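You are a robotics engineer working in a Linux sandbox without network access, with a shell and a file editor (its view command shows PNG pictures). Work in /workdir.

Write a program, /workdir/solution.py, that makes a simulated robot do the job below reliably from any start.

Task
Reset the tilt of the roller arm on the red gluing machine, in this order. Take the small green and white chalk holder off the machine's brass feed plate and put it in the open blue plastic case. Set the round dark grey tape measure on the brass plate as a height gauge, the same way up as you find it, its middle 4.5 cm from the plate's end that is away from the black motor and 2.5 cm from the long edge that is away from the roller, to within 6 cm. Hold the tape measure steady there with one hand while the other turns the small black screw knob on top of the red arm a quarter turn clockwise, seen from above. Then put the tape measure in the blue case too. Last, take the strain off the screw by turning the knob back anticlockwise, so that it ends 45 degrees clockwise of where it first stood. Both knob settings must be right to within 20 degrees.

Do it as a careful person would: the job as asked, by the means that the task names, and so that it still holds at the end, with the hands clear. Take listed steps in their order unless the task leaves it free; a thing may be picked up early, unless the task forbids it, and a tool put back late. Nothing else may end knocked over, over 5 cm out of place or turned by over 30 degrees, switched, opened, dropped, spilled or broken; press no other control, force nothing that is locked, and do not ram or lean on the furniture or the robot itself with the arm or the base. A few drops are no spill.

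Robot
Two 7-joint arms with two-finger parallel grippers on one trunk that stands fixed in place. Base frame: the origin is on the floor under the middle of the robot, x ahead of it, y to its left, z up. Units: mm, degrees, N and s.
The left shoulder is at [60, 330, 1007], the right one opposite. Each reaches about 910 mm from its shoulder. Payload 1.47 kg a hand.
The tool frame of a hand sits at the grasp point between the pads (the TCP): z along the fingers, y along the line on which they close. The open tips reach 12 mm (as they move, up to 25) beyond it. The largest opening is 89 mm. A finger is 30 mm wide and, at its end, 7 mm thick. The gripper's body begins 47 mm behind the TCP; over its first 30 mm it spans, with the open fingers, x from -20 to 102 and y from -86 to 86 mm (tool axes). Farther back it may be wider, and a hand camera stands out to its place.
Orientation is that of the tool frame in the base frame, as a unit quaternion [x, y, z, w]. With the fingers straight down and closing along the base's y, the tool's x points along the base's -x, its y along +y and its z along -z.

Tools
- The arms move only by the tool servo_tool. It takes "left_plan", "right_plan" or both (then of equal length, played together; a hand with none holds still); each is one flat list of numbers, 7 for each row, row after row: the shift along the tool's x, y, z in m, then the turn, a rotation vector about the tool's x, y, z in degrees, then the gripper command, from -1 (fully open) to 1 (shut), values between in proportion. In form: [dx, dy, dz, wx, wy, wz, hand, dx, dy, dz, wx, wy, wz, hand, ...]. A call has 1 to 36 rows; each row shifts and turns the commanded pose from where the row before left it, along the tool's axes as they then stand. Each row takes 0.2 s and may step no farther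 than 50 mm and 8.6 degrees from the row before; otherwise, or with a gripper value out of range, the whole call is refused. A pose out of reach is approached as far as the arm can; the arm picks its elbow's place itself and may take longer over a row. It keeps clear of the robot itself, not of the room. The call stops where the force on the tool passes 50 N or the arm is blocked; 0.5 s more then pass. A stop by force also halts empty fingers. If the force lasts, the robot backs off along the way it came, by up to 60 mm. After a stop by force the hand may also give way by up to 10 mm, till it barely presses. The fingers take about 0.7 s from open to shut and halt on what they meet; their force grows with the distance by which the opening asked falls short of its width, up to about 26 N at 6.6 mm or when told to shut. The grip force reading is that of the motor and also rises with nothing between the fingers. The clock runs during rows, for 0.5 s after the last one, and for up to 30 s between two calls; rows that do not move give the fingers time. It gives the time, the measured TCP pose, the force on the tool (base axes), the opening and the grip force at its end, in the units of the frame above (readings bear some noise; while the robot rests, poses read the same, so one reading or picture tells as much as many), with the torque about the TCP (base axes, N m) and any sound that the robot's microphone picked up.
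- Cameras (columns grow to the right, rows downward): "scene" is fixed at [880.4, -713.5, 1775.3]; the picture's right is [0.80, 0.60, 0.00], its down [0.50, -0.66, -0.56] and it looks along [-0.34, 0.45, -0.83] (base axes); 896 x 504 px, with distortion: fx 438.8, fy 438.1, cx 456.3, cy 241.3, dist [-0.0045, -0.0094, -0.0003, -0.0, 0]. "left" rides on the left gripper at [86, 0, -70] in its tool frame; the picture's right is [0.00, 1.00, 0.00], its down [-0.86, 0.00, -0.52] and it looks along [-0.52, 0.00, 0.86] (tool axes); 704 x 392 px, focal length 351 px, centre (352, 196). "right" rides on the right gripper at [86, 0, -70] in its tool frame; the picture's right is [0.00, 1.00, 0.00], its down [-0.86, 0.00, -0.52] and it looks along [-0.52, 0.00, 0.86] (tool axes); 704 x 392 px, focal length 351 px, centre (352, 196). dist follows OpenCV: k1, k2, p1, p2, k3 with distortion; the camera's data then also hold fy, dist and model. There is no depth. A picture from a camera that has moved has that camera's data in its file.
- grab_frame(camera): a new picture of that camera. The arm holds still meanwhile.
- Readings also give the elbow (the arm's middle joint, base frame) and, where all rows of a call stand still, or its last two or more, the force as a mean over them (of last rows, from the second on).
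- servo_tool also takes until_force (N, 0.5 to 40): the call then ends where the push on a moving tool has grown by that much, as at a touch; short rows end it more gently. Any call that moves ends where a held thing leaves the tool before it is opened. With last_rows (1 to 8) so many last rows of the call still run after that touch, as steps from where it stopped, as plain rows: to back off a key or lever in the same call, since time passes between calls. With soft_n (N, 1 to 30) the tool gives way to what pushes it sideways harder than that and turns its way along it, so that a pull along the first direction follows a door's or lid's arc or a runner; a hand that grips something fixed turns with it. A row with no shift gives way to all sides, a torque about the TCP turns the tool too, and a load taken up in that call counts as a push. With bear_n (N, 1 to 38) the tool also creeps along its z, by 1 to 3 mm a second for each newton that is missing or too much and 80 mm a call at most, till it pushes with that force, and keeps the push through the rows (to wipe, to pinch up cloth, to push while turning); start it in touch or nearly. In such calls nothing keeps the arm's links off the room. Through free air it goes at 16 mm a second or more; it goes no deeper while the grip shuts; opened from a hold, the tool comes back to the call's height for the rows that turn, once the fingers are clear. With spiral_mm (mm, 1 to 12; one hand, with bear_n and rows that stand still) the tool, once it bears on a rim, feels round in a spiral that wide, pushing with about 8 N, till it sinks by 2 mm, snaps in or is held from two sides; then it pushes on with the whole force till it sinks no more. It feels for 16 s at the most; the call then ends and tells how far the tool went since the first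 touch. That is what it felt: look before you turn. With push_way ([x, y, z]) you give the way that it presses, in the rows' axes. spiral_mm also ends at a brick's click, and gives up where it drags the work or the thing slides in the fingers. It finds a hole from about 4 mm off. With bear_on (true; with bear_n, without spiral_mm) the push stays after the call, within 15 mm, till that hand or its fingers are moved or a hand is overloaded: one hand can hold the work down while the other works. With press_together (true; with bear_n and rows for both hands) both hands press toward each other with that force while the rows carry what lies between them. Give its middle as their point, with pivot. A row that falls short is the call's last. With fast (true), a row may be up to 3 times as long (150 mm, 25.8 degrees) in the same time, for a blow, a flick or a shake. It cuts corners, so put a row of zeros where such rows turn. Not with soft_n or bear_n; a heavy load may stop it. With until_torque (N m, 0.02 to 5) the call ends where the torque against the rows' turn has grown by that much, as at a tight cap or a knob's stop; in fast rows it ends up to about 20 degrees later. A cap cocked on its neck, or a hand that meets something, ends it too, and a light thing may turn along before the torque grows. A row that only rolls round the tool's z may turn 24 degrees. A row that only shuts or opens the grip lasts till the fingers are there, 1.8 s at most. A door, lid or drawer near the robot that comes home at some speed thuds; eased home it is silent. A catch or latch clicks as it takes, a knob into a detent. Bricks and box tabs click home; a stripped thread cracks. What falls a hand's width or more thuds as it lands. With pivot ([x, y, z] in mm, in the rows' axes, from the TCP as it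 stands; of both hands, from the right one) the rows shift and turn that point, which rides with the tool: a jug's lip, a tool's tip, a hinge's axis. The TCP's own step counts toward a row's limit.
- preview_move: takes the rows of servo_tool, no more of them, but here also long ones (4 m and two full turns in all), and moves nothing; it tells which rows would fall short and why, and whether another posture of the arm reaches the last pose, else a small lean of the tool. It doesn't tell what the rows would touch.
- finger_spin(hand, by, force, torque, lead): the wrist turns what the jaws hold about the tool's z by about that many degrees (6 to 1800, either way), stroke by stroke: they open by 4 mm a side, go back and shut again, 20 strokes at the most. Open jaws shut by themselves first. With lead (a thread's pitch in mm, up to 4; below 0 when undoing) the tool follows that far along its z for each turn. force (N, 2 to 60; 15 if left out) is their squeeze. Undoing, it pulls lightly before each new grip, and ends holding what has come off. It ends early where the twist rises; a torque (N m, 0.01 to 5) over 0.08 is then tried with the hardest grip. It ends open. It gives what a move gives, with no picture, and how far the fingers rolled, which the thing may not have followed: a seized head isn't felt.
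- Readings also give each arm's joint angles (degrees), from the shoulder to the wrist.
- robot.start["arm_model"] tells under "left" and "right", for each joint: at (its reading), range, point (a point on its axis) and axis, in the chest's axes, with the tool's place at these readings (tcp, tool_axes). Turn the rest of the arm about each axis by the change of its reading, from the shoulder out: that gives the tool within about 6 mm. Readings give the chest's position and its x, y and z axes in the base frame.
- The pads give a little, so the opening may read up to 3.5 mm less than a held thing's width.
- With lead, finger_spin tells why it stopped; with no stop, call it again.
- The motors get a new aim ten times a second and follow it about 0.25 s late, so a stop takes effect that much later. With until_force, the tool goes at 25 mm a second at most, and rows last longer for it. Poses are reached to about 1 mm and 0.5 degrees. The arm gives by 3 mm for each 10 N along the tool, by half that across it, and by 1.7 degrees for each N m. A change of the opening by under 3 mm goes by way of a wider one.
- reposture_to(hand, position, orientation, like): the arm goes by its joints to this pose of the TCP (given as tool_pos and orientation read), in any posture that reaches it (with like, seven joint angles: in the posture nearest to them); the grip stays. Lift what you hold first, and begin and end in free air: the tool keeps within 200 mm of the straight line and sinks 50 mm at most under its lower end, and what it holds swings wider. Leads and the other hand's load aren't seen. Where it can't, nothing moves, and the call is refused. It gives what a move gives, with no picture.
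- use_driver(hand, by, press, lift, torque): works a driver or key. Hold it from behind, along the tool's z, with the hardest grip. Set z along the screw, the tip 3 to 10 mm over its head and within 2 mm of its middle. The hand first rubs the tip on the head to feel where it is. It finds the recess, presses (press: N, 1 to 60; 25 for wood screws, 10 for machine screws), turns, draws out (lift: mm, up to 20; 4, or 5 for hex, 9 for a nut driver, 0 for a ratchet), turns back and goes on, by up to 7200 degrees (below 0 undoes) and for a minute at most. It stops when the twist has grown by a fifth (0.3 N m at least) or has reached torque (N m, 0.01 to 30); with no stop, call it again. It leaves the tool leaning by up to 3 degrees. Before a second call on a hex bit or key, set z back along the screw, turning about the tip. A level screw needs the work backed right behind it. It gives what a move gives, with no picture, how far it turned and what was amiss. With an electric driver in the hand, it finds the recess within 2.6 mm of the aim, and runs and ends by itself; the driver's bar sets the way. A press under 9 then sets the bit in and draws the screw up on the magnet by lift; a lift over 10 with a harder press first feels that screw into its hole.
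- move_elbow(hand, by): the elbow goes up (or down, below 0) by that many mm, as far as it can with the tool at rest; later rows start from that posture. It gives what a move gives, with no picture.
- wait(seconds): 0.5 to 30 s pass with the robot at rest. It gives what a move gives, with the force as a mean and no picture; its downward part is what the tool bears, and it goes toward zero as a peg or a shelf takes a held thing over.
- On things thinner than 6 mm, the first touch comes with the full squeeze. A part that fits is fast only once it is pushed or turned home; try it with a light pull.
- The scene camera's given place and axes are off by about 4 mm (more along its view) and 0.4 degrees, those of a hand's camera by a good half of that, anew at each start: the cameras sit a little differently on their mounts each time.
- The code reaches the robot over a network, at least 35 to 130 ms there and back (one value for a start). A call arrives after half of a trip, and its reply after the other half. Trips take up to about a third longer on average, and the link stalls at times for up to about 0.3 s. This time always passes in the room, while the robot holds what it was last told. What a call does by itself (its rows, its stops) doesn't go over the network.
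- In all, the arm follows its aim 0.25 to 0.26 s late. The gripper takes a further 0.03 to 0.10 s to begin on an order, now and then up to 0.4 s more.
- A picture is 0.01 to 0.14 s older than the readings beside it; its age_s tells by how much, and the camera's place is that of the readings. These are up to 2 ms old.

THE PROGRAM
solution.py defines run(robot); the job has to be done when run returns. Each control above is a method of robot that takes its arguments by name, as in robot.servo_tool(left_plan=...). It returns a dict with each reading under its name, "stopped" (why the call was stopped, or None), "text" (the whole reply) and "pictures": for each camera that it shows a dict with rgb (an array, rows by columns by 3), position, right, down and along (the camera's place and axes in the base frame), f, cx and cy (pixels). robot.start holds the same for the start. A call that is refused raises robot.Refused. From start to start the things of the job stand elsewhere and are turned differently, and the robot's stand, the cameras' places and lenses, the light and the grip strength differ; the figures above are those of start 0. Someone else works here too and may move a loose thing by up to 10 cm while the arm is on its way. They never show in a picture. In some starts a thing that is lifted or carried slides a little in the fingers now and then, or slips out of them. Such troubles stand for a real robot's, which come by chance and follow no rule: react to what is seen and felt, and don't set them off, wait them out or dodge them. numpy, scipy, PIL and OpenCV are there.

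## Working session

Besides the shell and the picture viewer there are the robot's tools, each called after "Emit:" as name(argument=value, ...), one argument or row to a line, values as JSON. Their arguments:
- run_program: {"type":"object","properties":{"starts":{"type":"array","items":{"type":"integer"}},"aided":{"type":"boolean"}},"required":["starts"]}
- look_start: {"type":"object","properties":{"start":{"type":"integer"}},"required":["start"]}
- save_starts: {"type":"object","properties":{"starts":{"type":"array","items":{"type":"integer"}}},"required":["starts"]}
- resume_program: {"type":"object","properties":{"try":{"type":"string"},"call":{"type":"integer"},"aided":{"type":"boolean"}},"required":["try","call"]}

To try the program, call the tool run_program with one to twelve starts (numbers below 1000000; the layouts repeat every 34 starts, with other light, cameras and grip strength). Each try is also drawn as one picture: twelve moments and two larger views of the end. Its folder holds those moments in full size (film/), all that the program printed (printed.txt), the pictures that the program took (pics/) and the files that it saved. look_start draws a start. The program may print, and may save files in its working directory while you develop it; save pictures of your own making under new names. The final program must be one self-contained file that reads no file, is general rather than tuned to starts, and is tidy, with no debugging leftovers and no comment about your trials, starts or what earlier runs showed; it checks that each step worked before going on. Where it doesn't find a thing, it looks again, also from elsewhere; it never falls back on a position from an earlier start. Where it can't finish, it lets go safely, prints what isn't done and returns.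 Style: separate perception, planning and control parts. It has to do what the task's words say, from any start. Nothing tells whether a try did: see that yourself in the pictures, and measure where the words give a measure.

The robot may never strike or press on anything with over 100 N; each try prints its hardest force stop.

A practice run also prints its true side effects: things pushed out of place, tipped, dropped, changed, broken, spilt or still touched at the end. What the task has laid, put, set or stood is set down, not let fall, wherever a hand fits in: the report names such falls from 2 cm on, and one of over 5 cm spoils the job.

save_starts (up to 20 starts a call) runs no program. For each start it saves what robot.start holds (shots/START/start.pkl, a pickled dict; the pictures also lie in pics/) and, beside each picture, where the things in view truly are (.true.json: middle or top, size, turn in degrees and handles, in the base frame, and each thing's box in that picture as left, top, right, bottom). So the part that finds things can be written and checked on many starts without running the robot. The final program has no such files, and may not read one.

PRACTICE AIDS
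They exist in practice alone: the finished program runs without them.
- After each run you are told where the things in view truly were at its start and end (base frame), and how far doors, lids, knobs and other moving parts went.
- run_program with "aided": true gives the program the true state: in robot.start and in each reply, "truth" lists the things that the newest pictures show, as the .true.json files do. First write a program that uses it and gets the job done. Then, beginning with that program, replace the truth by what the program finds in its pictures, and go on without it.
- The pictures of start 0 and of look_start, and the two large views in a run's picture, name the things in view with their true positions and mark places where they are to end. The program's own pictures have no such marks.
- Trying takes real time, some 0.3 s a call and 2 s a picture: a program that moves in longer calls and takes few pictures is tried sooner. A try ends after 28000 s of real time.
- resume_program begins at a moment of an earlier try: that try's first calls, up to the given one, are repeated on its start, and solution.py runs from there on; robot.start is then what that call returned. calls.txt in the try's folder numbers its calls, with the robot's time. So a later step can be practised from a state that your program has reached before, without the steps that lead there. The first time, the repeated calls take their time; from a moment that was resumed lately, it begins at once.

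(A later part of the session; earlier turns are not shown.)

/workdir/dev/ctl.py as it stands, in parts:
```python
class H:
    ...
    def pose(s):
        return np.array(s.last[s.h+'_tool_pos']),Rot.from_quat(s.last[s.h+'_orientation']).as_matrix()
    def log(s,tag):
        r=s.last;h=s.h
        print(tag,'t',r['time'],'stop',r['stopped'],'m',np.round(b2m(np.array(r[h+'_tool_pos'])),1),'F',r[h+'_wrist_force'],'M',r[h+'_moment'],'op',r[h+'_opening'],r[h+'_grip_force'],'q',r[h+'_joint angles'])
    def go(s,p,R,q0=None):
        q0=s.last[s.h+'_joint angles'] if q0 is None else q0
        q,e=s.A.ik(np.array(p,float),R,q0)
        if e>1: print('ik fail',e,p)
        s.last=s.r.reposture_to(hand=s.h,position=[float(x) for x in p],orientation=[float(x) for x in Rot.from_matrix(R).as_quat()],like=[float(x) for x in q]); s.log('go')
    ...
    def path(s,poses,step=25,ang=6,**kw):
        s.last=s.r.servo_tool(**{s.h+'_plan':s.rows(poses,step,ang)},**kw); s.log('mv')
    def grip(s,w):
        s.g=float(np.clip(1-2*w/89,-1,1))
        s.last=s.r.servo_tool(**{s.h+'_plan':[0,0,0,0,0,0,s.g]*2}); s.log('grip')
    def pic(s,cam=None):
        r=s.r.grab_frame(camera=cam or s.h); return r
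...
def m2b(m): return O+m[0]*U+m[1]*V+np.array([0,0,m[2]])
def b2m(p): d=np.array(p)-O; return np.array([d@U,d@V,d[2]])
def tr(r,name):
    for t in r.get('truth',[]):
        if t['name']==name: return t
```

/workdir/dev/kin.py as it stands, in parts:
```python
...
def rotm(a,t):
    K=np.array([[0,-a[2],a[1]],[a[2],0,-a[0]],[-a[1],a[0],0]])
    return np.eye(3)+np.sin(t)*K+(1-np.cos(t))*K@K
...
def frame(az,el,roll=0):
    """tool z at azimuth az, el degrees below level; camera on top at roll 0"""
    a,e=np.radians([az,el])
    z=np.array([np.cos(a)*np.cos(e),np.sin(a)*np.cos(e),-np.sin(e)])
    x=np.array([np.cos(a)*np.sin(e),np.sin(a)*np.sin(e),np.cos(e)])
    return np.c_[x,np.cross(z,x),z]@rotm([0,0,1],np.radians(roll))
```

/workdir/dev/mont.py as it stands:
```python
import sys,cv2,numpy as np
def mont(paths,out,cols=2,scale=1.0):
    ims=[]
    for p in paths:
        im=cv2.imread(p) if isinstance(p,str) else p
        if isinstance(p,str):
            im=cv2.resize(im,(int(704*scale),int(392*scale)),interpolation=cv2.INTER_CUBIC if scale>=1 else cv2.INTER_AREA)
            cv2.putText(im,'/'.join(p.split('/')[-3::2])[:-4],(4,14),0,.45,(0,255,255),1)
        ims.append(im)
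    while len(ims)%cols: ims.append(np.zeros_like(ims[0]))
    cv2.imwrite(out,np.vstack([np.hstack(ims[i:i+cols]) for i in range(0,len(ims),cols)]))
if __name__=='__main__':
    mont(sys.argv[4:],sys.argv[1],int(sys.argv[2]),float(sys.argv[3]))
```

```bash
cd /workdir
P=runs/006_start0/pics; ls $P | grep png | tr '\n' ' '; L=($(ls $P/*_left.png)); R=($(ls $P/*_right.png)); python3 dev/mont.py dev/a.png 3 0.9 ${R[1]} ${R[2]} ${L[1]} ${L[2]} ${L[3]} ${R[3]} ${R[5]} ${R[-1]} $(ls $P/*_scene.png | tail -1)
```

```text
000_left.png 000_right.png 000_scene.png 013_right.png 016_right.png 020_left.png 023_left.png 031_left.png 034_right.png 038_right.png 041_right.png 043_right.png 045_right.png 047_right.png 050_right.png 056_right.png 058_right.png 060_right.png 063_right.png 065_right.png 067_right.png 072_right.png 073_scene.png 074_left.png 
```

View /workdir/dev/a.png

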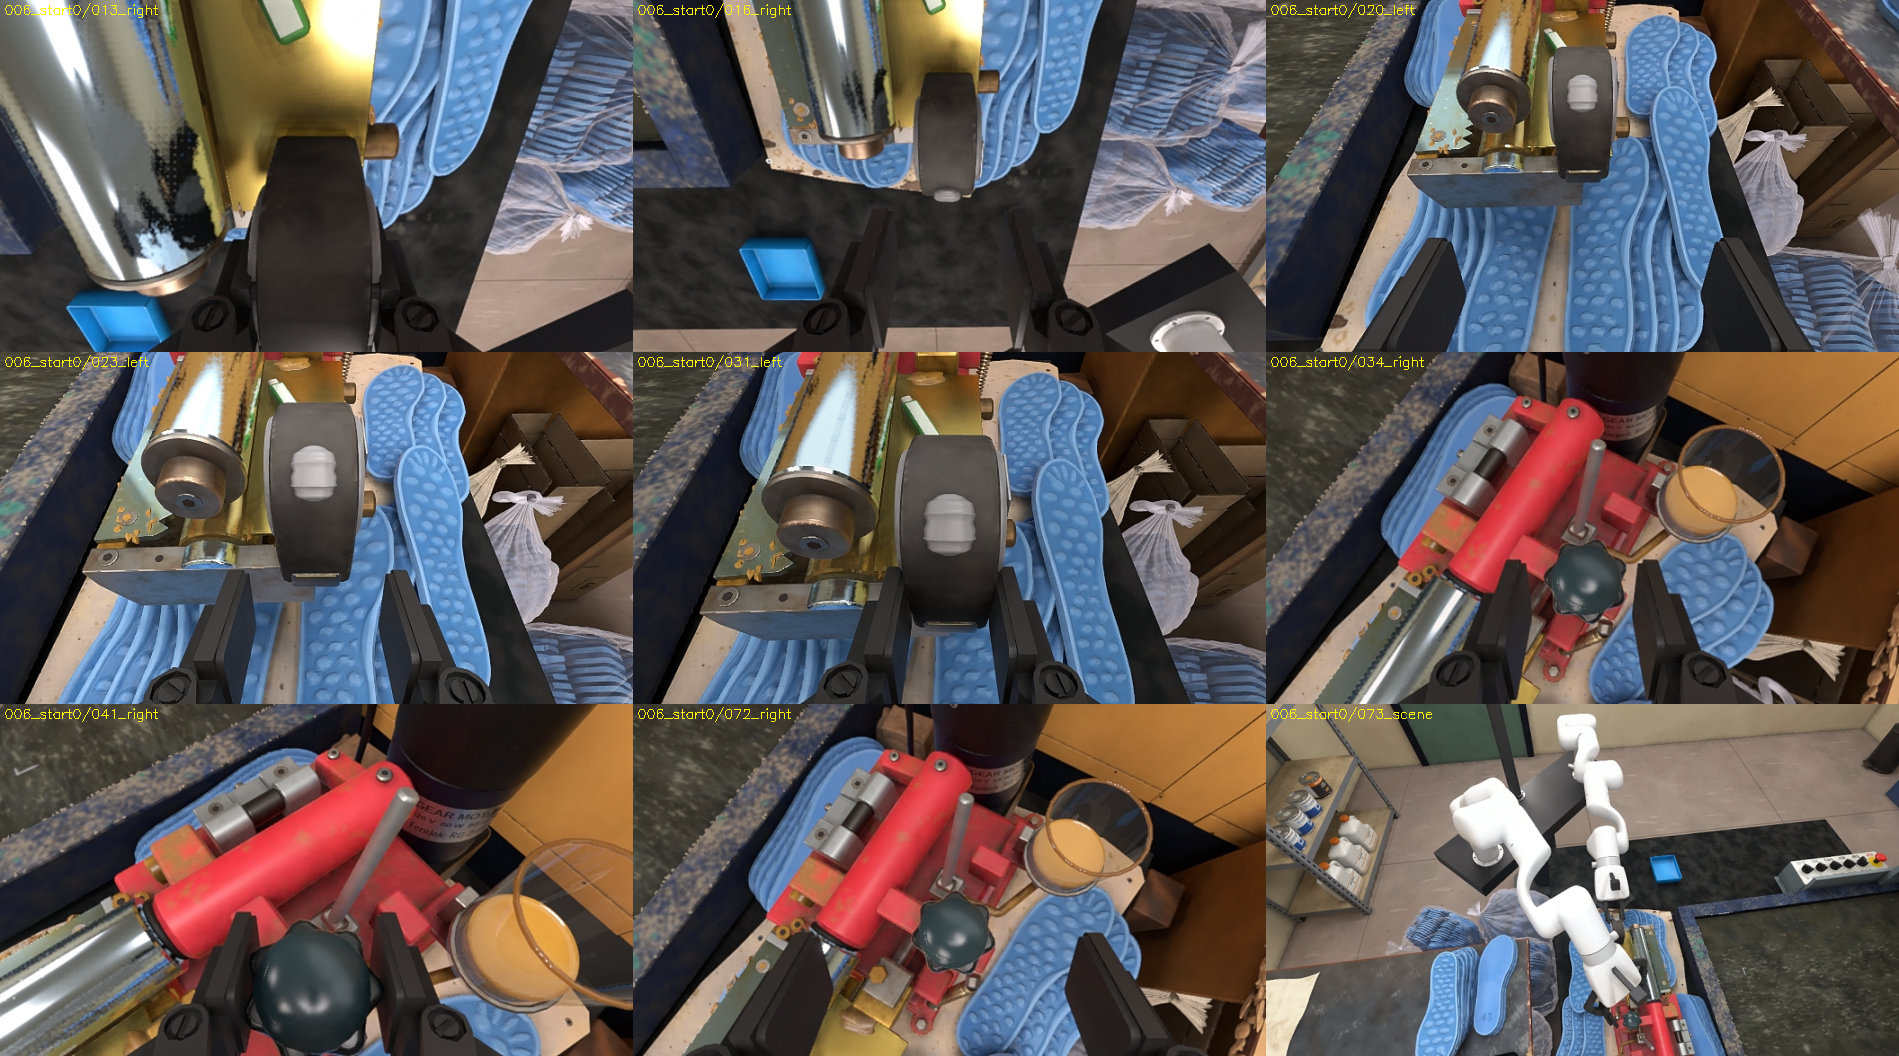

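```bash
cd /workdir
cat > dev/e5.py <<'E'
def run(robot):
    R=H(robot,'right'); L=H(robot,'left')
    qr=[-15,30,0,80,0,0,0]; ql=[45,30,0,80,0,0,0]
    L.go([250,480,1150],frame(30,70),ql)
    R.go([600,-420,1150],frame(-15,60),qr)
    R.grip(0); R.log=lambda t:None
    for az,ds in ((-45,(5,14,22,30,38,46,55)),(45,(5,25,45))):
        Rt=frame(az,90)
        R.go(m2b([-10,-85,1000]),Rt)
        for d in ds:
            z=880.5-d+24.5
            R.path([(m2b([-10,-72,z]),Rt)])
            R.path([(m2b([-10,-25,z]),Rt)],step=2,until_force=3)
            m=b2m(R.pose()[0]); print(az,d,m.round(1),'half',round(-29.8-m[1],1),R.last['right_wrist_force'])
            R.path([(m2b([-10,-72,z]),Rt)])
        R.path([(m2b([-10,-85,1000]),Rt)])
    Rt=frame(-45,90); R.go(m2b([-10,-10,1000]),Rt)
    for z in (909,920,930):
        R.path([(m2b([-40,-10,z]),Rt)]); R.path([(m2b([-40,25,z]),Rt)],step=2,until_force=3); print('roller',b2m(R.pose()[0]).round(1)); R.path([(m2b([-40,-10,z]),Rt)])
    R.path([(m2b([-40,-10,1000]),Rt)])
    for u,v in ((-30,104),(50,104),(-30,50),(82,5)):
        R.path([(m2b([u,v,1000]),frame(-45,70 if u>0 else 75))]); R.path([(m2b([u,v,970 if v==50 else 925]),frame(-45,70 if u>0 else 75))])
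        R.path([(m2b([u,v,890]),frame(-45,70 if u>0 else 75))],step=3,until_force=3); p,Rr=R.pose(); print('top',u,v,b2m(p+Rr@[-15,0,24.5]).round(1)); R.path([(m2b([u,v,1000]),Rr)])
E
cat dev/kin.py dev/ctl.py dev/e5.py > solution.py
```

```text
(no output)
```

Emit:
run_program(
  starts=[0],
  aided=true,
)

```text
start 0: the program crashed; ended at 71 s after 38 calls; force stops 0; side effects: none; picture: runs/007_start0/film.png
truly, at the start (base frame, mm): chalk holder middle [798.0, -420.0, 887.0], turned -22.0 degrees; blue case top [685.0, 55.0, 724.0], turned 44.0 degrees; tape measure middle [412.0, -163.0, 753.0], turned 173.0 degrees; brass feed plate top [779.0, -416.0, 881.0], turned -135.0 degrees; roller gap knob middle [883.0, -554.0, 963.0], turned to -0.0 degrees (shut -180.0, open 540.0)
truly, at the end (base frame, mm): chalk holder middle [798.0, -421.0, 887.0], turned -27.0 degrees; blue case top [685.0, 55.0, 724.0], turned 44.0 degrees; tape measure middle [412.0, -163.0, 753.0], turned 173.0 degrees; brass feed plate top [779.0, -416.0, 881.0], turned -135.0 degrees; roller gap knob middle [883.0, -554.0, 963.0], turned to -0.0 degrees (shut -180.0, open 540.0); pressure roller middle [830.0, -397.0, 912.0], turned to -0.3 degrees (shut 0.0, open 360.0); glue roller middle [820.0, -387.0, 859.0], turned to 0.0 degrees (shut 0.0, open 360.0); size 41 left insole middle [671.0, -491.0, 756.0]; glue valve middle [934.0, -566.0, 936.0], turned to 65.0 degrees (shut 65.0, open 0.0); pressure arm middle [954.0, -528.0, 912.0], turned to -0.0 degrees (shut 0.0, open 14.0); size 41 left insole middle [676.0, -385.0, 750.0]; size 41 left insole middle [691.0, -371.0, 752.0]; size 41 left insole middle [666.0, -404.0, 744.0]; size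 41 left insole middle [660.0, -433.0, 736.0]; size 41 right insole middle [761.0, -307.0, 756.0]; size 43 right insole middle [524.0, -674.0, 870.0]
truly, parts that move: roller gap knob turns from -180 (shut) to 540 (open) degrees: -0 at the start, -0 to -0 on the way, -0 at the end; pressure roller turns from 0 (shut) to 360 (open) degrees: 0 at the start, -0.3 to 0 on the way, -0.3 at the end; glue roller turns from 0 (shut) to 360 (open) degrees: 0 at the start, 0 to 0 on the way, 0 at the end; glue valve turns from 65 (shut) to 0 (open) degrees: 65 at the start, 65 to 65 on the way, 65 at the end; pressure arm turns from 0 (shut) to 14 (open) degrees: -0 at the start, -0 to -0 on the way, -0 at the end
go t 3.9 stop None m [-1007.3   259.4  1149.9] F [-0.1, 0.4, 0.5] M [0.03, -0.02, 0.0] op 88.5 0.1 q [-10.0, -62.8, -12.5, 135.4, -15.0, 86.9, 10.6]
go t 7.5 stop None m [-123.8 -130.  1150.3] F [0.2, 0.5, 0.3] M [0.03, 0.02, 0.0] op 88.8 0.0 q [-8.9, -8.6, 0.5, 107.7, -4.0, 51.2, 8.3]
grip t 9.1 stop None m [-124.  -129.9 1150.1] F [-0.1, 0.0, 0.6] M [0.02, -0.04, 0.03] op 0.0 20.6 q [-8.9, -8.5, 0.5, 107.7, -4.0, 51.2, 8.4]
-45 5 [ -9.9 -42.9 897.7] half 13.1 [-1.3, -0.9, 1.0]
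-45 14 [ -9.  -43.2 890.8] half 13.4 [-0.4, 0.3, -0.4]
-45 22 [ -8.7 -43.3 882.7] half 13.5 [-0.2, -0.6, 0.5]
-45 30 [-10.3 -43.2 874.2] half 13.4 [-0.1, 0.1, 0.5]
-45 38 [-10.3 -43.1 866.7] half 13.3 [-1.0, -0.1, -0.4]
-45 46 [ -9.8 -49.2 859. ] half 19.4 [-1.0, 0.2, 0.4]
-45 55 [-11.4 -57.5 850.5] half 27.7 [-1.0, -0.5, 0.4]
45 5 [-10.1 -45.  900. ] half 15.2 [0.4, -0.3, -0.5]
45 25 [ -9.1 -45.  880.1] half 15.2 [-0.5, -0.7, -0.5]
45 45 [ -9.7 -64.7 860.3] half 34.9 [0.0, -0.4, 0.3]
ik fail 21.87321095349477 [ 764.85786438 -416.         1000.        ]
Traceback (most recent call last):
  File "solution.py", line 92, in run
    Rt=frame(-45,90); R.go(m2b([-10,-10,1000]),Rt)
                      ~~~~^^^^^^^^^^^^^^^^^^^^^^^^
  File "solution.py", line 47, in go
    s.last=s.r.reposture_to(hand=s.h,position=[float(x) for x in p],orientation=[float(x) for x in Rot.from_matrix(R).as_quat()],like=[float(x) for x in q]); s.log('go')
           ~~~~~~~~~~~~~~~~^^^^^^^^^^^^^^^^^^^^^^^^^^^^^^^^^^^^^^^^^^^^^^^^^^^^^^^^^^^^^^^^^^^^^^^^^^^^^^^^^^^^^^^^^^^^^^^^^^^^^^^^^^^^^^^^^^^^^^^^^^^^^^^^^
Refused: it found no way there; nothing moved
```

```bash
cd /workdir
cat > dev/e6.py <<'E'
import json
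def look(c,t,head,S=np.array([60,-330,1007.])):
    c=np.array(c,float)
    for _ in range(40):
        a=(t-c)/np.linalg.norm(t-c)
        up=np.array([np.cos(np.radians(head)),np.sin(np.radians(head)),0])
        dn=-(up-a*(up@a)); dn/=np.linalg.norm(dn); rt=np.cross(dn,a)
        C=np.c_[rt,dn,a]@rotm([1,0,0],np.radians(-8)); T=np.c_[[0,1,0],[-.8553,0,-.5181],[-.5181,0,.8553]]
        R=Rot.from_matrix(C@T.T).as_matrix(); p=c-R@np.array([86,0,-70])
        d=p-S; al=d@R[:,2]
        if np.hypot(al-247,np.sqrt(d@d-al*al)-76)<635: break
        c[:2]-=5*d[:2]/np.linalg.norm(d[:2])
    return p,R
def run(robot):
    R=H(robot,'right'); L=H(robot,'left'); R.log=L.log=lambda t:None
    qr=[-15,30,0,80,0,0,0]; ql=[45,30,0,80,0,0,0]
    O[:2]=tr(robot.start,'brass feed plate')['top'][:2]
    T={t['name']:t for t in robot.start['truth']}; log=[]
    def shot(tag):
        r=R.pic()
        for t in r['truth']: T[t['name']]=t
        log.append((tag,r['right_opening'],r['right_tool_pos'],r['right_orientation'],dict(T)))
    L.go([250,480,1150],frame(30,70),ql)
    R.go(*look(m2b([-20,-80,1350]),m2b([60,20,880]),-10),qr); shot('over')
    for eye,hd in (([20,-20,1220],-10),([-30,-50,1220],50),([0,90,1220],-55),([-170,-150,1180],10)):
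        R.go(*look(m2b(eye),m2b([40,20,880]),hd),qr); shot('machine')
    R.go(*look([520,-200,1330],np.array([520,-130,720.]),10),qr); shot('table')
    R.go(*look([520,20,1300],np.array([560,50,720.]),50),qr); shot('table')
    c=np.array(T['blue case']['top']); a=np.degrees(np.arctan2(c[1]+330,c[0]-60))
    R.go(*look(c+[0,0,330],c,a),qr); shot('case')
    for k in range(2):
        t=T['tape measure']; c=np.array(t['centre']); a=np.degrees(np.arctan2(c[1]+330,c[0]-60)); y=(t['yaw']-a+90)%180-90+a
        if k==0: R.go(*look(c+[0,0,300],c,a),qr)
        else: R.go(c+[2,-3,110],frame(y+4,90),qr)
        shot('tape')
    R.path([(R.pose()[0]*[1,1,0]+[0,0,1080],R.pose()[1])])
    c=np.array(T['chalk holder']['centre']); side=1 if b2m(c)[1]>50 else -1
    R.go(*look(c+V*50*side+[0,0,280],c,-10),qr); shot('chalk')
    R.go(*look(c+V*30*side-U*70+[0,0,260],c,-10),qr); shot('chalk')
    R.go(*look(m2b([160,-30,1170]),m2b([171,-24,963]),-15),qr); shot('knob')
    json.dump(log,open('log.json','w'))
E
cat dev/kin.py dev/ctl.py dev/e6.py > solution.py
```

```text
(no output)
```

Emit:
run_program(
  starts=[22,23,12,33,8,20],
  aided=true,
)

```text
start 22: the program crashed; ended at 7 s after 3 calls; force stops 0; side effects: none; picture: runs/008_start22/film.png
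truly, at the start (base frame, mm): chalk holder middle [823.0, -432.0, 887.0], turned -51.0 degrees; blue case top [663.0, 141.0, 724.0], turned -105.0 degrees; tape measure middle [435.0, -107.0, 753.0], turned -50.0 degrees; brass feed plate top [779.0, -416.0, 881.0], turned -135.0 degrees; roller gap knob middle [883.0, -554.0, 963.0], turned to -0.0 degrees (shut -180.0, open 540.0)
truly, at the end (base frame, mm): chalk holder middle [823.0, -432.0, 887.0], turned -51.0 degrees; blue case top [663.0, 141.0, 724.0], turned -105.0 degrees; tape measure middle [435.0, -107.0, 753.0], turned -50.0 degrees; brass feed plate top [779.0, -416.0, 881.0], turned -135.0 degrees; roller gap knob middle [883.0, -554.0, 963.0], turned to -0.0 degrees (shut -180.0, open 540.0); pressure roller middle [830.0, -397.0, 912.0], turned to 0.0 degrees (shut 0.0, open 360.0); gap screw middle [883.0, -554.0, 917.0], slid to -0.0 (shut -3.0, open 7.0); glue roller middle [820.0, -387.0, 859.0], turned to 0.0 degrees (shut 0.0, open 360.0); glue valve middle [934.0, -566.0, 936.0], turned to 65.0 degrees (shut 65.0, open 0.0); pressure arm middle [954.0, -528.0, 912.0], turned to -0.0 degrees (shut 0.0, open 14.0)
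truly, parts that move: roller gap knob turns from -180 (shut) to 540 (open) degrees: -0 at the start, -0 to -0 on the way, -0 at the end; pressure roller turns from 0 (shut) to 360 (open) degrees: 0 at the start, 0 to 0 on the way, 0 at the end; gap screw slides from -3 (shut) to 7 (open) mm: -0 at the start, -0 to -0 on the way, -0 at the end; glue roller turns from 0 (shut) to 360 (open) degrees: 0 at the start, 0 to 0 on the way, 0 at the end; glue valve turns from 65 (shut) to 0 (open) degrees: 65 at the start, 65 to 65 on the way, 65 at the end; pressure arm turns from 0 (shut) to 14 (open) degrees: -0 at the start, -0 to -0 on the way, -0 at the end
Traceback (most recent call last):
  File "solution.py", line 99, in run
    R.go(*look(m2b([-20,-80,1350]),m2b([60,20,880]),-10),qr); shot('over')
                                                              ~~~~^^^^^^^^
  File "solution.py", line 97, in shot
    log.append((tag,r['right_opening'],r['right_tool_pos'],r['right_orientation'],dict(T)))
                    ~^^^^^^^^^^^^^^^^^
KeyError: 'right_opening'

start 23: the program crashed; ended at 7 s after 3 calls; force stops 0; side effects: none; picture: runs/008_start23/film.png
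truly, at the start (base frame, mm): chalk holder middle [783.0, -380.0, 884.0], turned -45.0 degrees; blue case top [554.0, -10.0, 724.0], turned -76.0 degrees; tape measure middle [320.0, -179.0, 753.0], turned -146.0 degrees; brass feed plate top [743.0, -452.0, 881.0], turned -135.0 degrees; roller gap knob middle [847.0, -590.0, 963.0], turned to -0.0 degrees (shut -180.0, open 540.0)
truly, at the end (base frame, mm): chalk holder middle [783.0, -380.0, 884.0], turned -45.0 degrees; blue case top [554.0, -10.0, 724.0], turned -76.0 degrees; tape measure middle [320.0, -179.0, 753.0], turned -146.0 degrees; brass feed plate top [743.0, -452.0, 881.0], turned -135.0 degrees; roller gap knob middle [847.0, -590.0, 963.0], turned to -0.0 degrees (shut -180.0, open 540.0); pressure roller middle [794.0, -432.0, 912.0], turned to 0.0 degrees (shut 0.0, open 360.0); gap screw middle [847.0, -590.0, 917.0], slid to -0.0 (shut -3.0, open 7.0); glue roller middle [784.0, -422.0, 859.0], turned to 0.0 degrees (shut 0.0, open 360.0); glue valve middle [898.0, -602.0, 936.0], turned to 65.0 degrees (shut 65.0, open 0.0); pressure arm middle [919.0, -563.0, 912.0], turned to -0.0 degrees (shut 0.0, open 14.0)
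truly, parts that move: roller gap knob turns from -180 (shut) to 540 (open) degrees: -0 at the start, -0 to -0 on the way, -0 at the end; pressure roller turns from 0 (shut) to 360 (open) degrees: 0 at the start, 0 to 0 on the way, 0 at the end; gap screw slides from -3 (shut) to 7 (open) mm: -0 at the start, -0 to -0 on the way, -0 at the end; glue roller turns from 0 (shut) to 360 (open) degrees: 0 at the start, 0 to 0 on the way, 0 at the end; glue valve turns from 65 (shut) to 0 (open) degrees: 65 at the start, 65 to 65 on the way, 65 at the end; pressure arm turns from 0 (shut) to 14 (open) degrees: -0 at the start, -0 to -0 on the way, -0 at the end
Traceback (most recent call last):
  File "solution.py", line 99, in run
    R.go(*look(m2b([-20,-80,1350]),m2b([60,20,880]),-10),qr); shot('over')
                                                              ~~~~^^^^^^^^
  File "solution.py", line 97, in shot
    log.append((tag,r['right_opening'],r['right_tool_pos'],r['right_orientation'],dict(T)))
                    ~^^^^^^^^^^^^^^^^^
KeyError: 'right_opening'

start 12: the program crashed; ended at 8 s after 3 calls; force stops 0; side effects: none; picture: runs/008_start12/film.png
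truly, at the start (base frame, mm): chalk holder middle [838.0, -325.0, 884.0], turned -45.0 degrees; blue case top [659.0, 79.0, 724.0], turned 6.0 degrees; tape measure middle [392.0, -83.0, 753.0], turned -138.0 degrees; brass feed plate top [779.0, -416.0, 881.0], turned -135.0 degrees; roller gap knob middle [883.0, -554.0, 963.0], turned to -0.0 degrees (shut -180.0, open 540.0); size 43 right insole middle [517.0, -680.0, 888.0]; size 43 right insole middle [521.0, -677.0, 879.0]; size 43 right insole middle [524.0, -674.0, 870.0]; size 43 left insole middle [502.0, -811.0, 963.0]
truly, at the end (base frame, mm): chalk holder middle [838.0, -325.0, 884.0], turned -45.0 degrees; blue case top [659.0, 79.0, 724.0], turned 6.0 degrees; tape measure middle [392.0, -83.0, 753.0], turned -138.0 degrees; brass feed plate top [779.0, -416.0, 881.0], turned -135.0 degrees; roller gap knob middle [883.0, -554.0, 963.0], turned to -0.0 degrees (shut -180.0, open 540.0); pressure roller middle [830.0, -397.0, 912.0], turned to 0.0 degrees (shut 0.0, open 360.0); gap screw middle [883.0, -554.0, 917.0], slid to -0.0 (shut -3.0, open 7.0); glue roller middle [820.0, -387.0, 859.0], turned to 0.0 degrees (shut 0.0, open 360.0); glue valve middle [934.0, -566.0, 936.0], turned to 65.0 degrees (shut 65.0, open 0.0); pressure arm middle [954.0, -528.0, 912.0], turned to -0.0 degrees (shut 0.0, open 14.0)
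truly, parts that move: roller gap knob turns from -180 (shut) to 540 (open) degrees: -0 at the start, -0 to -0 on the way, -0 at the end; pressure roller turns from 0 (shut) to 360 (open) degrees: 0 at the start, 0 to 0 on the way, 0 at the end; gap screw slides from -3 (shut) to 7 (open) mm: -0 at the start, -0 to -0 on the way, -0 at the end; glue roller turns from 0 (shut) to 360 (open) degrees: 0 at the start, 0 to 0 on the way, 0 at the end; glue valve turns from 65 (shut) to 0 (open) degrees: 65 at the start, 65 to 65 on the way, 65 at the end; pressure arm turns from 0 (shut) to 14 (open) degrees: -0 at the start, -0 to -0 on the way, -0 at the end
Traceback (most recent call last):
  File "solution.py", line 99, in run
    R.go(*look(m2b([-20,-80,1350]),m2b([60,20,880]),-10),qr); shot('over')
                                                              ~~~~^^^^^^^^
  File "solution.py", line 97, in shot
    log.append((tag,r['right_opening'],r['right_tool_pos'],r['right_orientation'],dict(T)))
                    ~^^^^^^^^^^^^^^^^^
KeyError: 'right_opening'

start 33: the program crashed; ended at 7 s after 3 calls; force stops 0; side effects: none; picture: runs/008_start33/film.png
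truly, at the start (base frame, mm): chalk holder middle [827.0, -459.0, 887.0], turned -148.0 degrees; blue case top [521.0, 59.0, 724.0], turned -102.0 degrees; tape measure middle [330.0, -80.0, 753.0], turned 5.0 degrees; brass feed plate top [779.0, -416.0, 881.0], turned -135.0 degrees; roller gap knob middle [883.0, -554.0, 963.0], turned to -0.0 degrees (shut -180.0, open 540.0)
truly, at the end (base frame, mm): chalk holder middle [827.0, -459.0, 887.0], turned -148.0 degrees; blue case top [521.0, 59.0, 724.0], turned -102.0 degrees; tape measure middle [330.0, -80.0, 753.0], turned 5.0 degrees; brass feed plate top [779.0, -416.0, 881.0], turned -135.0 degrees; roller gap knob middle [883.0, -554.0, 963.0], turned to -0.0 degrees (shut -180.0, open 540.0); pressure roller middle [830.0, -397.0, 912.0], turned to 0.0 degrees (shut 0.0, open 360.0); gap screw middle [883.0, -554.0, 917.0], slid to -0.0 (shut -3.0, open 7.0); glue roller middle [820.0, -387.0, 859.0], turned to 0.0 degrees (shut 0.0, open 360.0); glue valve middle [934.0, -566.0, 936.0], turned to 65.0 degrees (shut 65.0, open 0.0); pressure arm middle [954.0, -528.0, 912.0], turned to -0.0 degrees (shut 0.0, open 14.0)
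truly, parts that move: roller gap knob turns from -180 (shut) to 540 (open) degrees: -0 at the start, -0 to -0 on the way, -0 at the end; pressure roller turns from 0 (shut) to 360 (open) degrees: 0 at the start, 0 to 0 on the way, 0 at the end; gap screw slides from -3 (shut) to 7 (open) mm: -0 at the start, -0 to -0 on the way, -0 at the end; glue roller turns from 0 (shut) to 360 (open) degrees: 0 at the start, 0 to 0 on the way, 0 at the end; glue valve turns from 65 (shut) to 0 (open) degrees: 65 at the start, 65 to 65 on the way, 65 at the end; pressure arm turns from 0 (shut) to 14 (open) degrees: -0 at the start, -0 to -0 on the way, -0 at the end
Traceback (most recent call last):
  File "solution.py", line 99, in run
    R.go(*look(m2b([-20,-80,1350]),m2b([60,20,880]),-10),qr); shot('over')
                                                              ~~~~^^^^^^^^
  File "solution.py", line 97, in shot
    log.append((tag,r['right_opening'],r['right_tool_pos'],r['right_orientation'],dict(T)))
                    ~^^^^^^^^^^^^^^^^^
KeyError: 'right_opening'

start 8: the program crashed; ended at 8 s after 3 calls; force stops 0; side effects: none; picture: runs/008_start8/film.png
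truly, at the start (base frame, mm): chalk holder middle [746.0, -391.0, 887.0], turned 46.0 degrees; blue case top [754.0, 95.0, 724.0], turned 35.0 degrees; tape measure middle [513.0, -38.0, 753.0], turned -145.0 degrees; brass feed plate top [779.0, -416.0, 881.0], turned -135.0 degrees; roller gap knob middle [883.0, -554.0, 963.0], turned to -0.0 degrees (shut -180.0, open 540.0); size 43 right insole middle [517.0, -680.0, 888.0]; size 43 right insole middle [521.0, -677.0, 879.0]; size 43 right insole middle [524.0, -674.0, 870.0]; size 43 left insole middle [502.0, -811.0, 963.0]; size 43 left insole middle [507.0, -814.0, 953.0]; size 43 left insole middle [509.0, -809.0, 945.0]; size 43 left insole middle [497.0, -799.0, 928.0]; size 43 left insole middle [490.0, -794.0, 920.0]; size 43 left insole middle [499.0, -808.0, 937.0]; size 43 left insole middle [495.0, -792.0, 911.0]; size 43 left insole middle [481.0, -780.0, 895.0]
truly, at the end (base frame, mm): chalk holder middle [746.0, -391.0, 887.0], turned 46.0 degrees; blue case top [754.0, 95.0, 724.0], turned 35.0 degrees; tape measure middle [513.0, -38.0, 753.0], turned -145.0 degrees; brass feed plate top [779.0, -416.0, 881.0], turned -135.0 degrees; roller gap knob middle [883.0, -554.0, 963.0], turned to -0.0 degrees (shut -180.0, open 540.0); pressure roller middle [830.0, -397.0, 912.0], turned to 0.0 degrees (shut 0.0, open 360.0); gap screw middle [883.0, -554.0, 917.0], slid to -0.0 (shut -3.0, open 7.0); glue roller middle [820.0, -387.0, 859.0], turned to 0.0 degrees (shut 0.0, open 360.0); glue valve middle [934.0, -566.0, 936.0], turned to 65.0 degrees (shut 65.0, open 0.0); pressure arm middle [954.0, -528.0, 912.0], turned to -0.0 degrees (shut 0.0, open 14.0)
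truly, parts that move: roller gap knob turns from -180 (shut) to 540 (open) degrees: -0 at the start, -0 to -0 on the way, -0 at the end; pressure roller turns from 0 (shut) to 360 (open) degrees: 0 at the start, 0 to 0 on the way, 0 at the end; gap screw slides from -3 (shut) to 7 (open) mm: -0 at the start, -0 to -0 on the way, -0 at the end; glue roller turns from 0 (shut) to 360 (open) degrees: 0 at the start, 0 to 0 on the way, 0 at the end; glue valve turns from 65 (shut) to 0 (open) degrees: 65 at the start, 65 to 65 on the way, 65 at the end; pressure arm turns from 0 (shut) to 14 (open) degrees: -0 at the start, -0 to -0 on the way, -0 at the end
Traceback (most recent call last):
  File "solution.py", line 99, in run
    R.go(*look(m2b([-20,-80,1350]),m2b([60,20,880]),-10),qr); shot('over')
                                                              ~~~~^^^^^^^^
  File "solution.py", line 97, in shot
    log.append((tag,r['right_opening'],r['right_tool_pos'],r['right_orientation'],dict(T)))
                    ~^^^^^^^^^^^^^^^^^
KeyError: 'right_opening'

start 20: the program crashed; ended at 8 s after 3 calls; force stops 0; side effects: none; picture: runs/008_start20/film.png
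truly, at the start (base frame, mm): chalk holder middle [857.0, -507.0, 887.0], turned -123.0 degrees; blue case top [689.0, 102.0, 724.0], turned 138.0 degrees; tape measure middle [357.0, -147.0, 753.0], turned 9.0 degrees; brass feed plate top [814.0, -452.0, 881.0], turned -135.0 degrees; roller gap knob middle [918.0, -590.0, 963.0], turned to -0.0 degrees (shut -180.0, open 540.0)
truly, at the end (base frame, mm): chalk holder middle [857.0, -507.0, 887.0], turned -123.0 degrees; blue case top [689.0, 102.0, 724.0], turned 138.0 degrees; tape measure middle [357.0, -147.0, 753.0], turned 9.0 degrees; brass feed plate top [814.0, -452.0, 881.0], turned -135.0 degrees; roller gap knob middle [918.0, -590.0, 963.0], turned to -0.0 degrees (shut -180.0, open 540.0); pressure roller middle [865.0, -432.0, 912.0], turned to 0.0 degrees (shut 0.0, open 360.0); gap screw middle [918.0, -590.0, 917.0], slid to -0.0 (shut -3.0, open 7.0); glue roller middle [855.0, -422.0, 859.0], turned to 0.0 degrees (shut 0.0, open 360.0); glue valve middle [969.0, -602.0, 936.0], turned to 65.0 degrees (shut 65.0, open 0.0); pressure arm middle [990.0, -563.0, 912.0], turned to -0.0 degrees (shut 0.0, open 14.0)
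truly, parts that move: roller gap knob turns from -180 (shut) to 540 (open) degrees: -0 at the start, -0 to -0 on the way, -0 at the end; pressure roller turns from 0 (shut) to 360 (open) degrees: 0 at the start, 0 to 0 on the way, 0 at the end; gap screw slides from -3 (shut) to 7 (open) mm: -0 at the start, -0 to -0 on the way, -0 at the end; glue roller turns from 0 (shut) to 360 (open) degrees: 0 at the start, 0 to 0 on the way, 0 at the end; glue valve turns from 65 (shut) to 0 (open) degrees: 65 at the start, 65 to 65 on the way, 65 at the end; pressure arm turns from 0 (shut) to 14 (open) degrees: -0 at the start, -0 to -0 on the way, -0 at the end
Traceback (most recent call last):
  File "solution.py", line 99, in run
    R.go(*look(m2b([-20,-80,1350]),m2b([60,20,880]),-10),qr); shot('over')
                                                              ~~~~^^^^^^^^
  File "solution.py", line 97, in shot
    log.append((tag,r['right_opening'],r['right_tool_pos'],r['right_orientation'],dict(T)))
                    ~^^^^^^^^^^^^^^^^^
KeyError: 'right_opening'
```

```bash
cd /workdir
sed -i "s/log.append((tag,r\['right_opening'\],r\['right_tool_pos'\],r\['right_orientation'\],dict(T)))/r=R.last; log.append((tag,r['right_opening'],r['right_tool_pos'],r['right_orientation'],dict(T)))/" dev/e6.py
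cat dev/kin.py dev/ctl.py dev/e6.py > solution.py; grep -n "log.append" solution.py; rm -rf runs/008_*/film runs/008_*/pics
```

```text
97:        r=R.last; log.append((tag,r['right_opening'],r['right_tool_pos'],r['right_orientation'],dict(T)))
```

Emit:
run_program(
  starts=[22],
  aided=true,
)

```text
start 22: the program ran to its end; ended at 44 s after 28 calls; force stops 0; side effects: none; picture: runs/009_start22/film.png
truly, at the start (base frame, mm): chalk holder middle [823.0, -432.0, 887.0], turned -51.0 degrees; blue case top [663.0, 141.0, 724.0], turned -105.0 degrees; tape measure middle [435.0, -107.0, 753.0], turned -50.0 degrees; brass feed plate top [779.0, -416.0, 881.0], turned -135.0 degrees; roller gap knob middle [883.0, -554.0, 963.0], turned to -0.0 degrees (shut -180.0, open 540.0)
truly, at the end (base frame, mm): chalk holder middle [823.0, -432.0, 887.0], turned -51.0 degrees; blue case top [663.0, 141.0, 724.0], turned -105.0 degrees; tape measure middle [435.0, -107.0, 753.0], turned -50.0 degrees; brass feed plate top [779.0, -416.0, 881.0], turned -135.0 degrees; roller gap knob middle [883.0, -554.0, 963.0], turned to -0.0 degrees (shut -180.0, open 540.0); gap screw middle [883.0, -554.0, 917.0], slid to -0.0 (shut -3.0, open 7.0); glue valve middle [934.0, -566.0, 936.0], turned to 65.0 degrees (shut 65.0, open 0.0); pressure arm middle [954.0, -528.0, 912.0], turned to -0.0 degrees (shut 0.0, open 14.0); pressure roller middle [830.0, -397.0, 912.0], turned to 0.0 degrees (shut 0.0, open 360.0); glue roller middle [820.0, -387.0, 859.0], turned to 0.0 degrees (shut 0.0, open 360.0); size 41 left insole middle [837.0, -648.0, 745.0]; size 41 left insole middle [804.0, -658.0, 743.0]; size 41 left insole middle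 [671.0, -491.0, 756.0]; size 41 left insole middle [774.0, -666.0, 736.0]; safety spectacles middle [721.0, -837.0, 873.0], turned -132.0 degrees; spectacle tray middle [721.0, -837.0, 871.0], turned -132.0 degrees
truly, parts that move: roller gap knob turns from -180 (shut) to 540 (open) degrees: -0 at the start, -0 to -0 on the way, -0 at the end; pressure roller turns from 0 (shut) to 360 (open) degrees: 0 at the start, 0 to 0 on the way, 0 at the end; gap screw slides from -3 (shut) to 7 (open) mm: -0 at the start, -0 to -0 on the way, -0 at the end; glue roller turns from 0 (shut) to 360 (open) degrees: 0 at the start, 0 to 0 on the way, 0 at the end; glue valve turns from 65 (shut) to 0 (open) degrees: 65 at the start, 65 to 65 on the way, 65 at the end; pressure arm turns from 0 (shut) to 14 (open) degrees: -0 at the start, -0 to -0 on the way, -0 at the end
```

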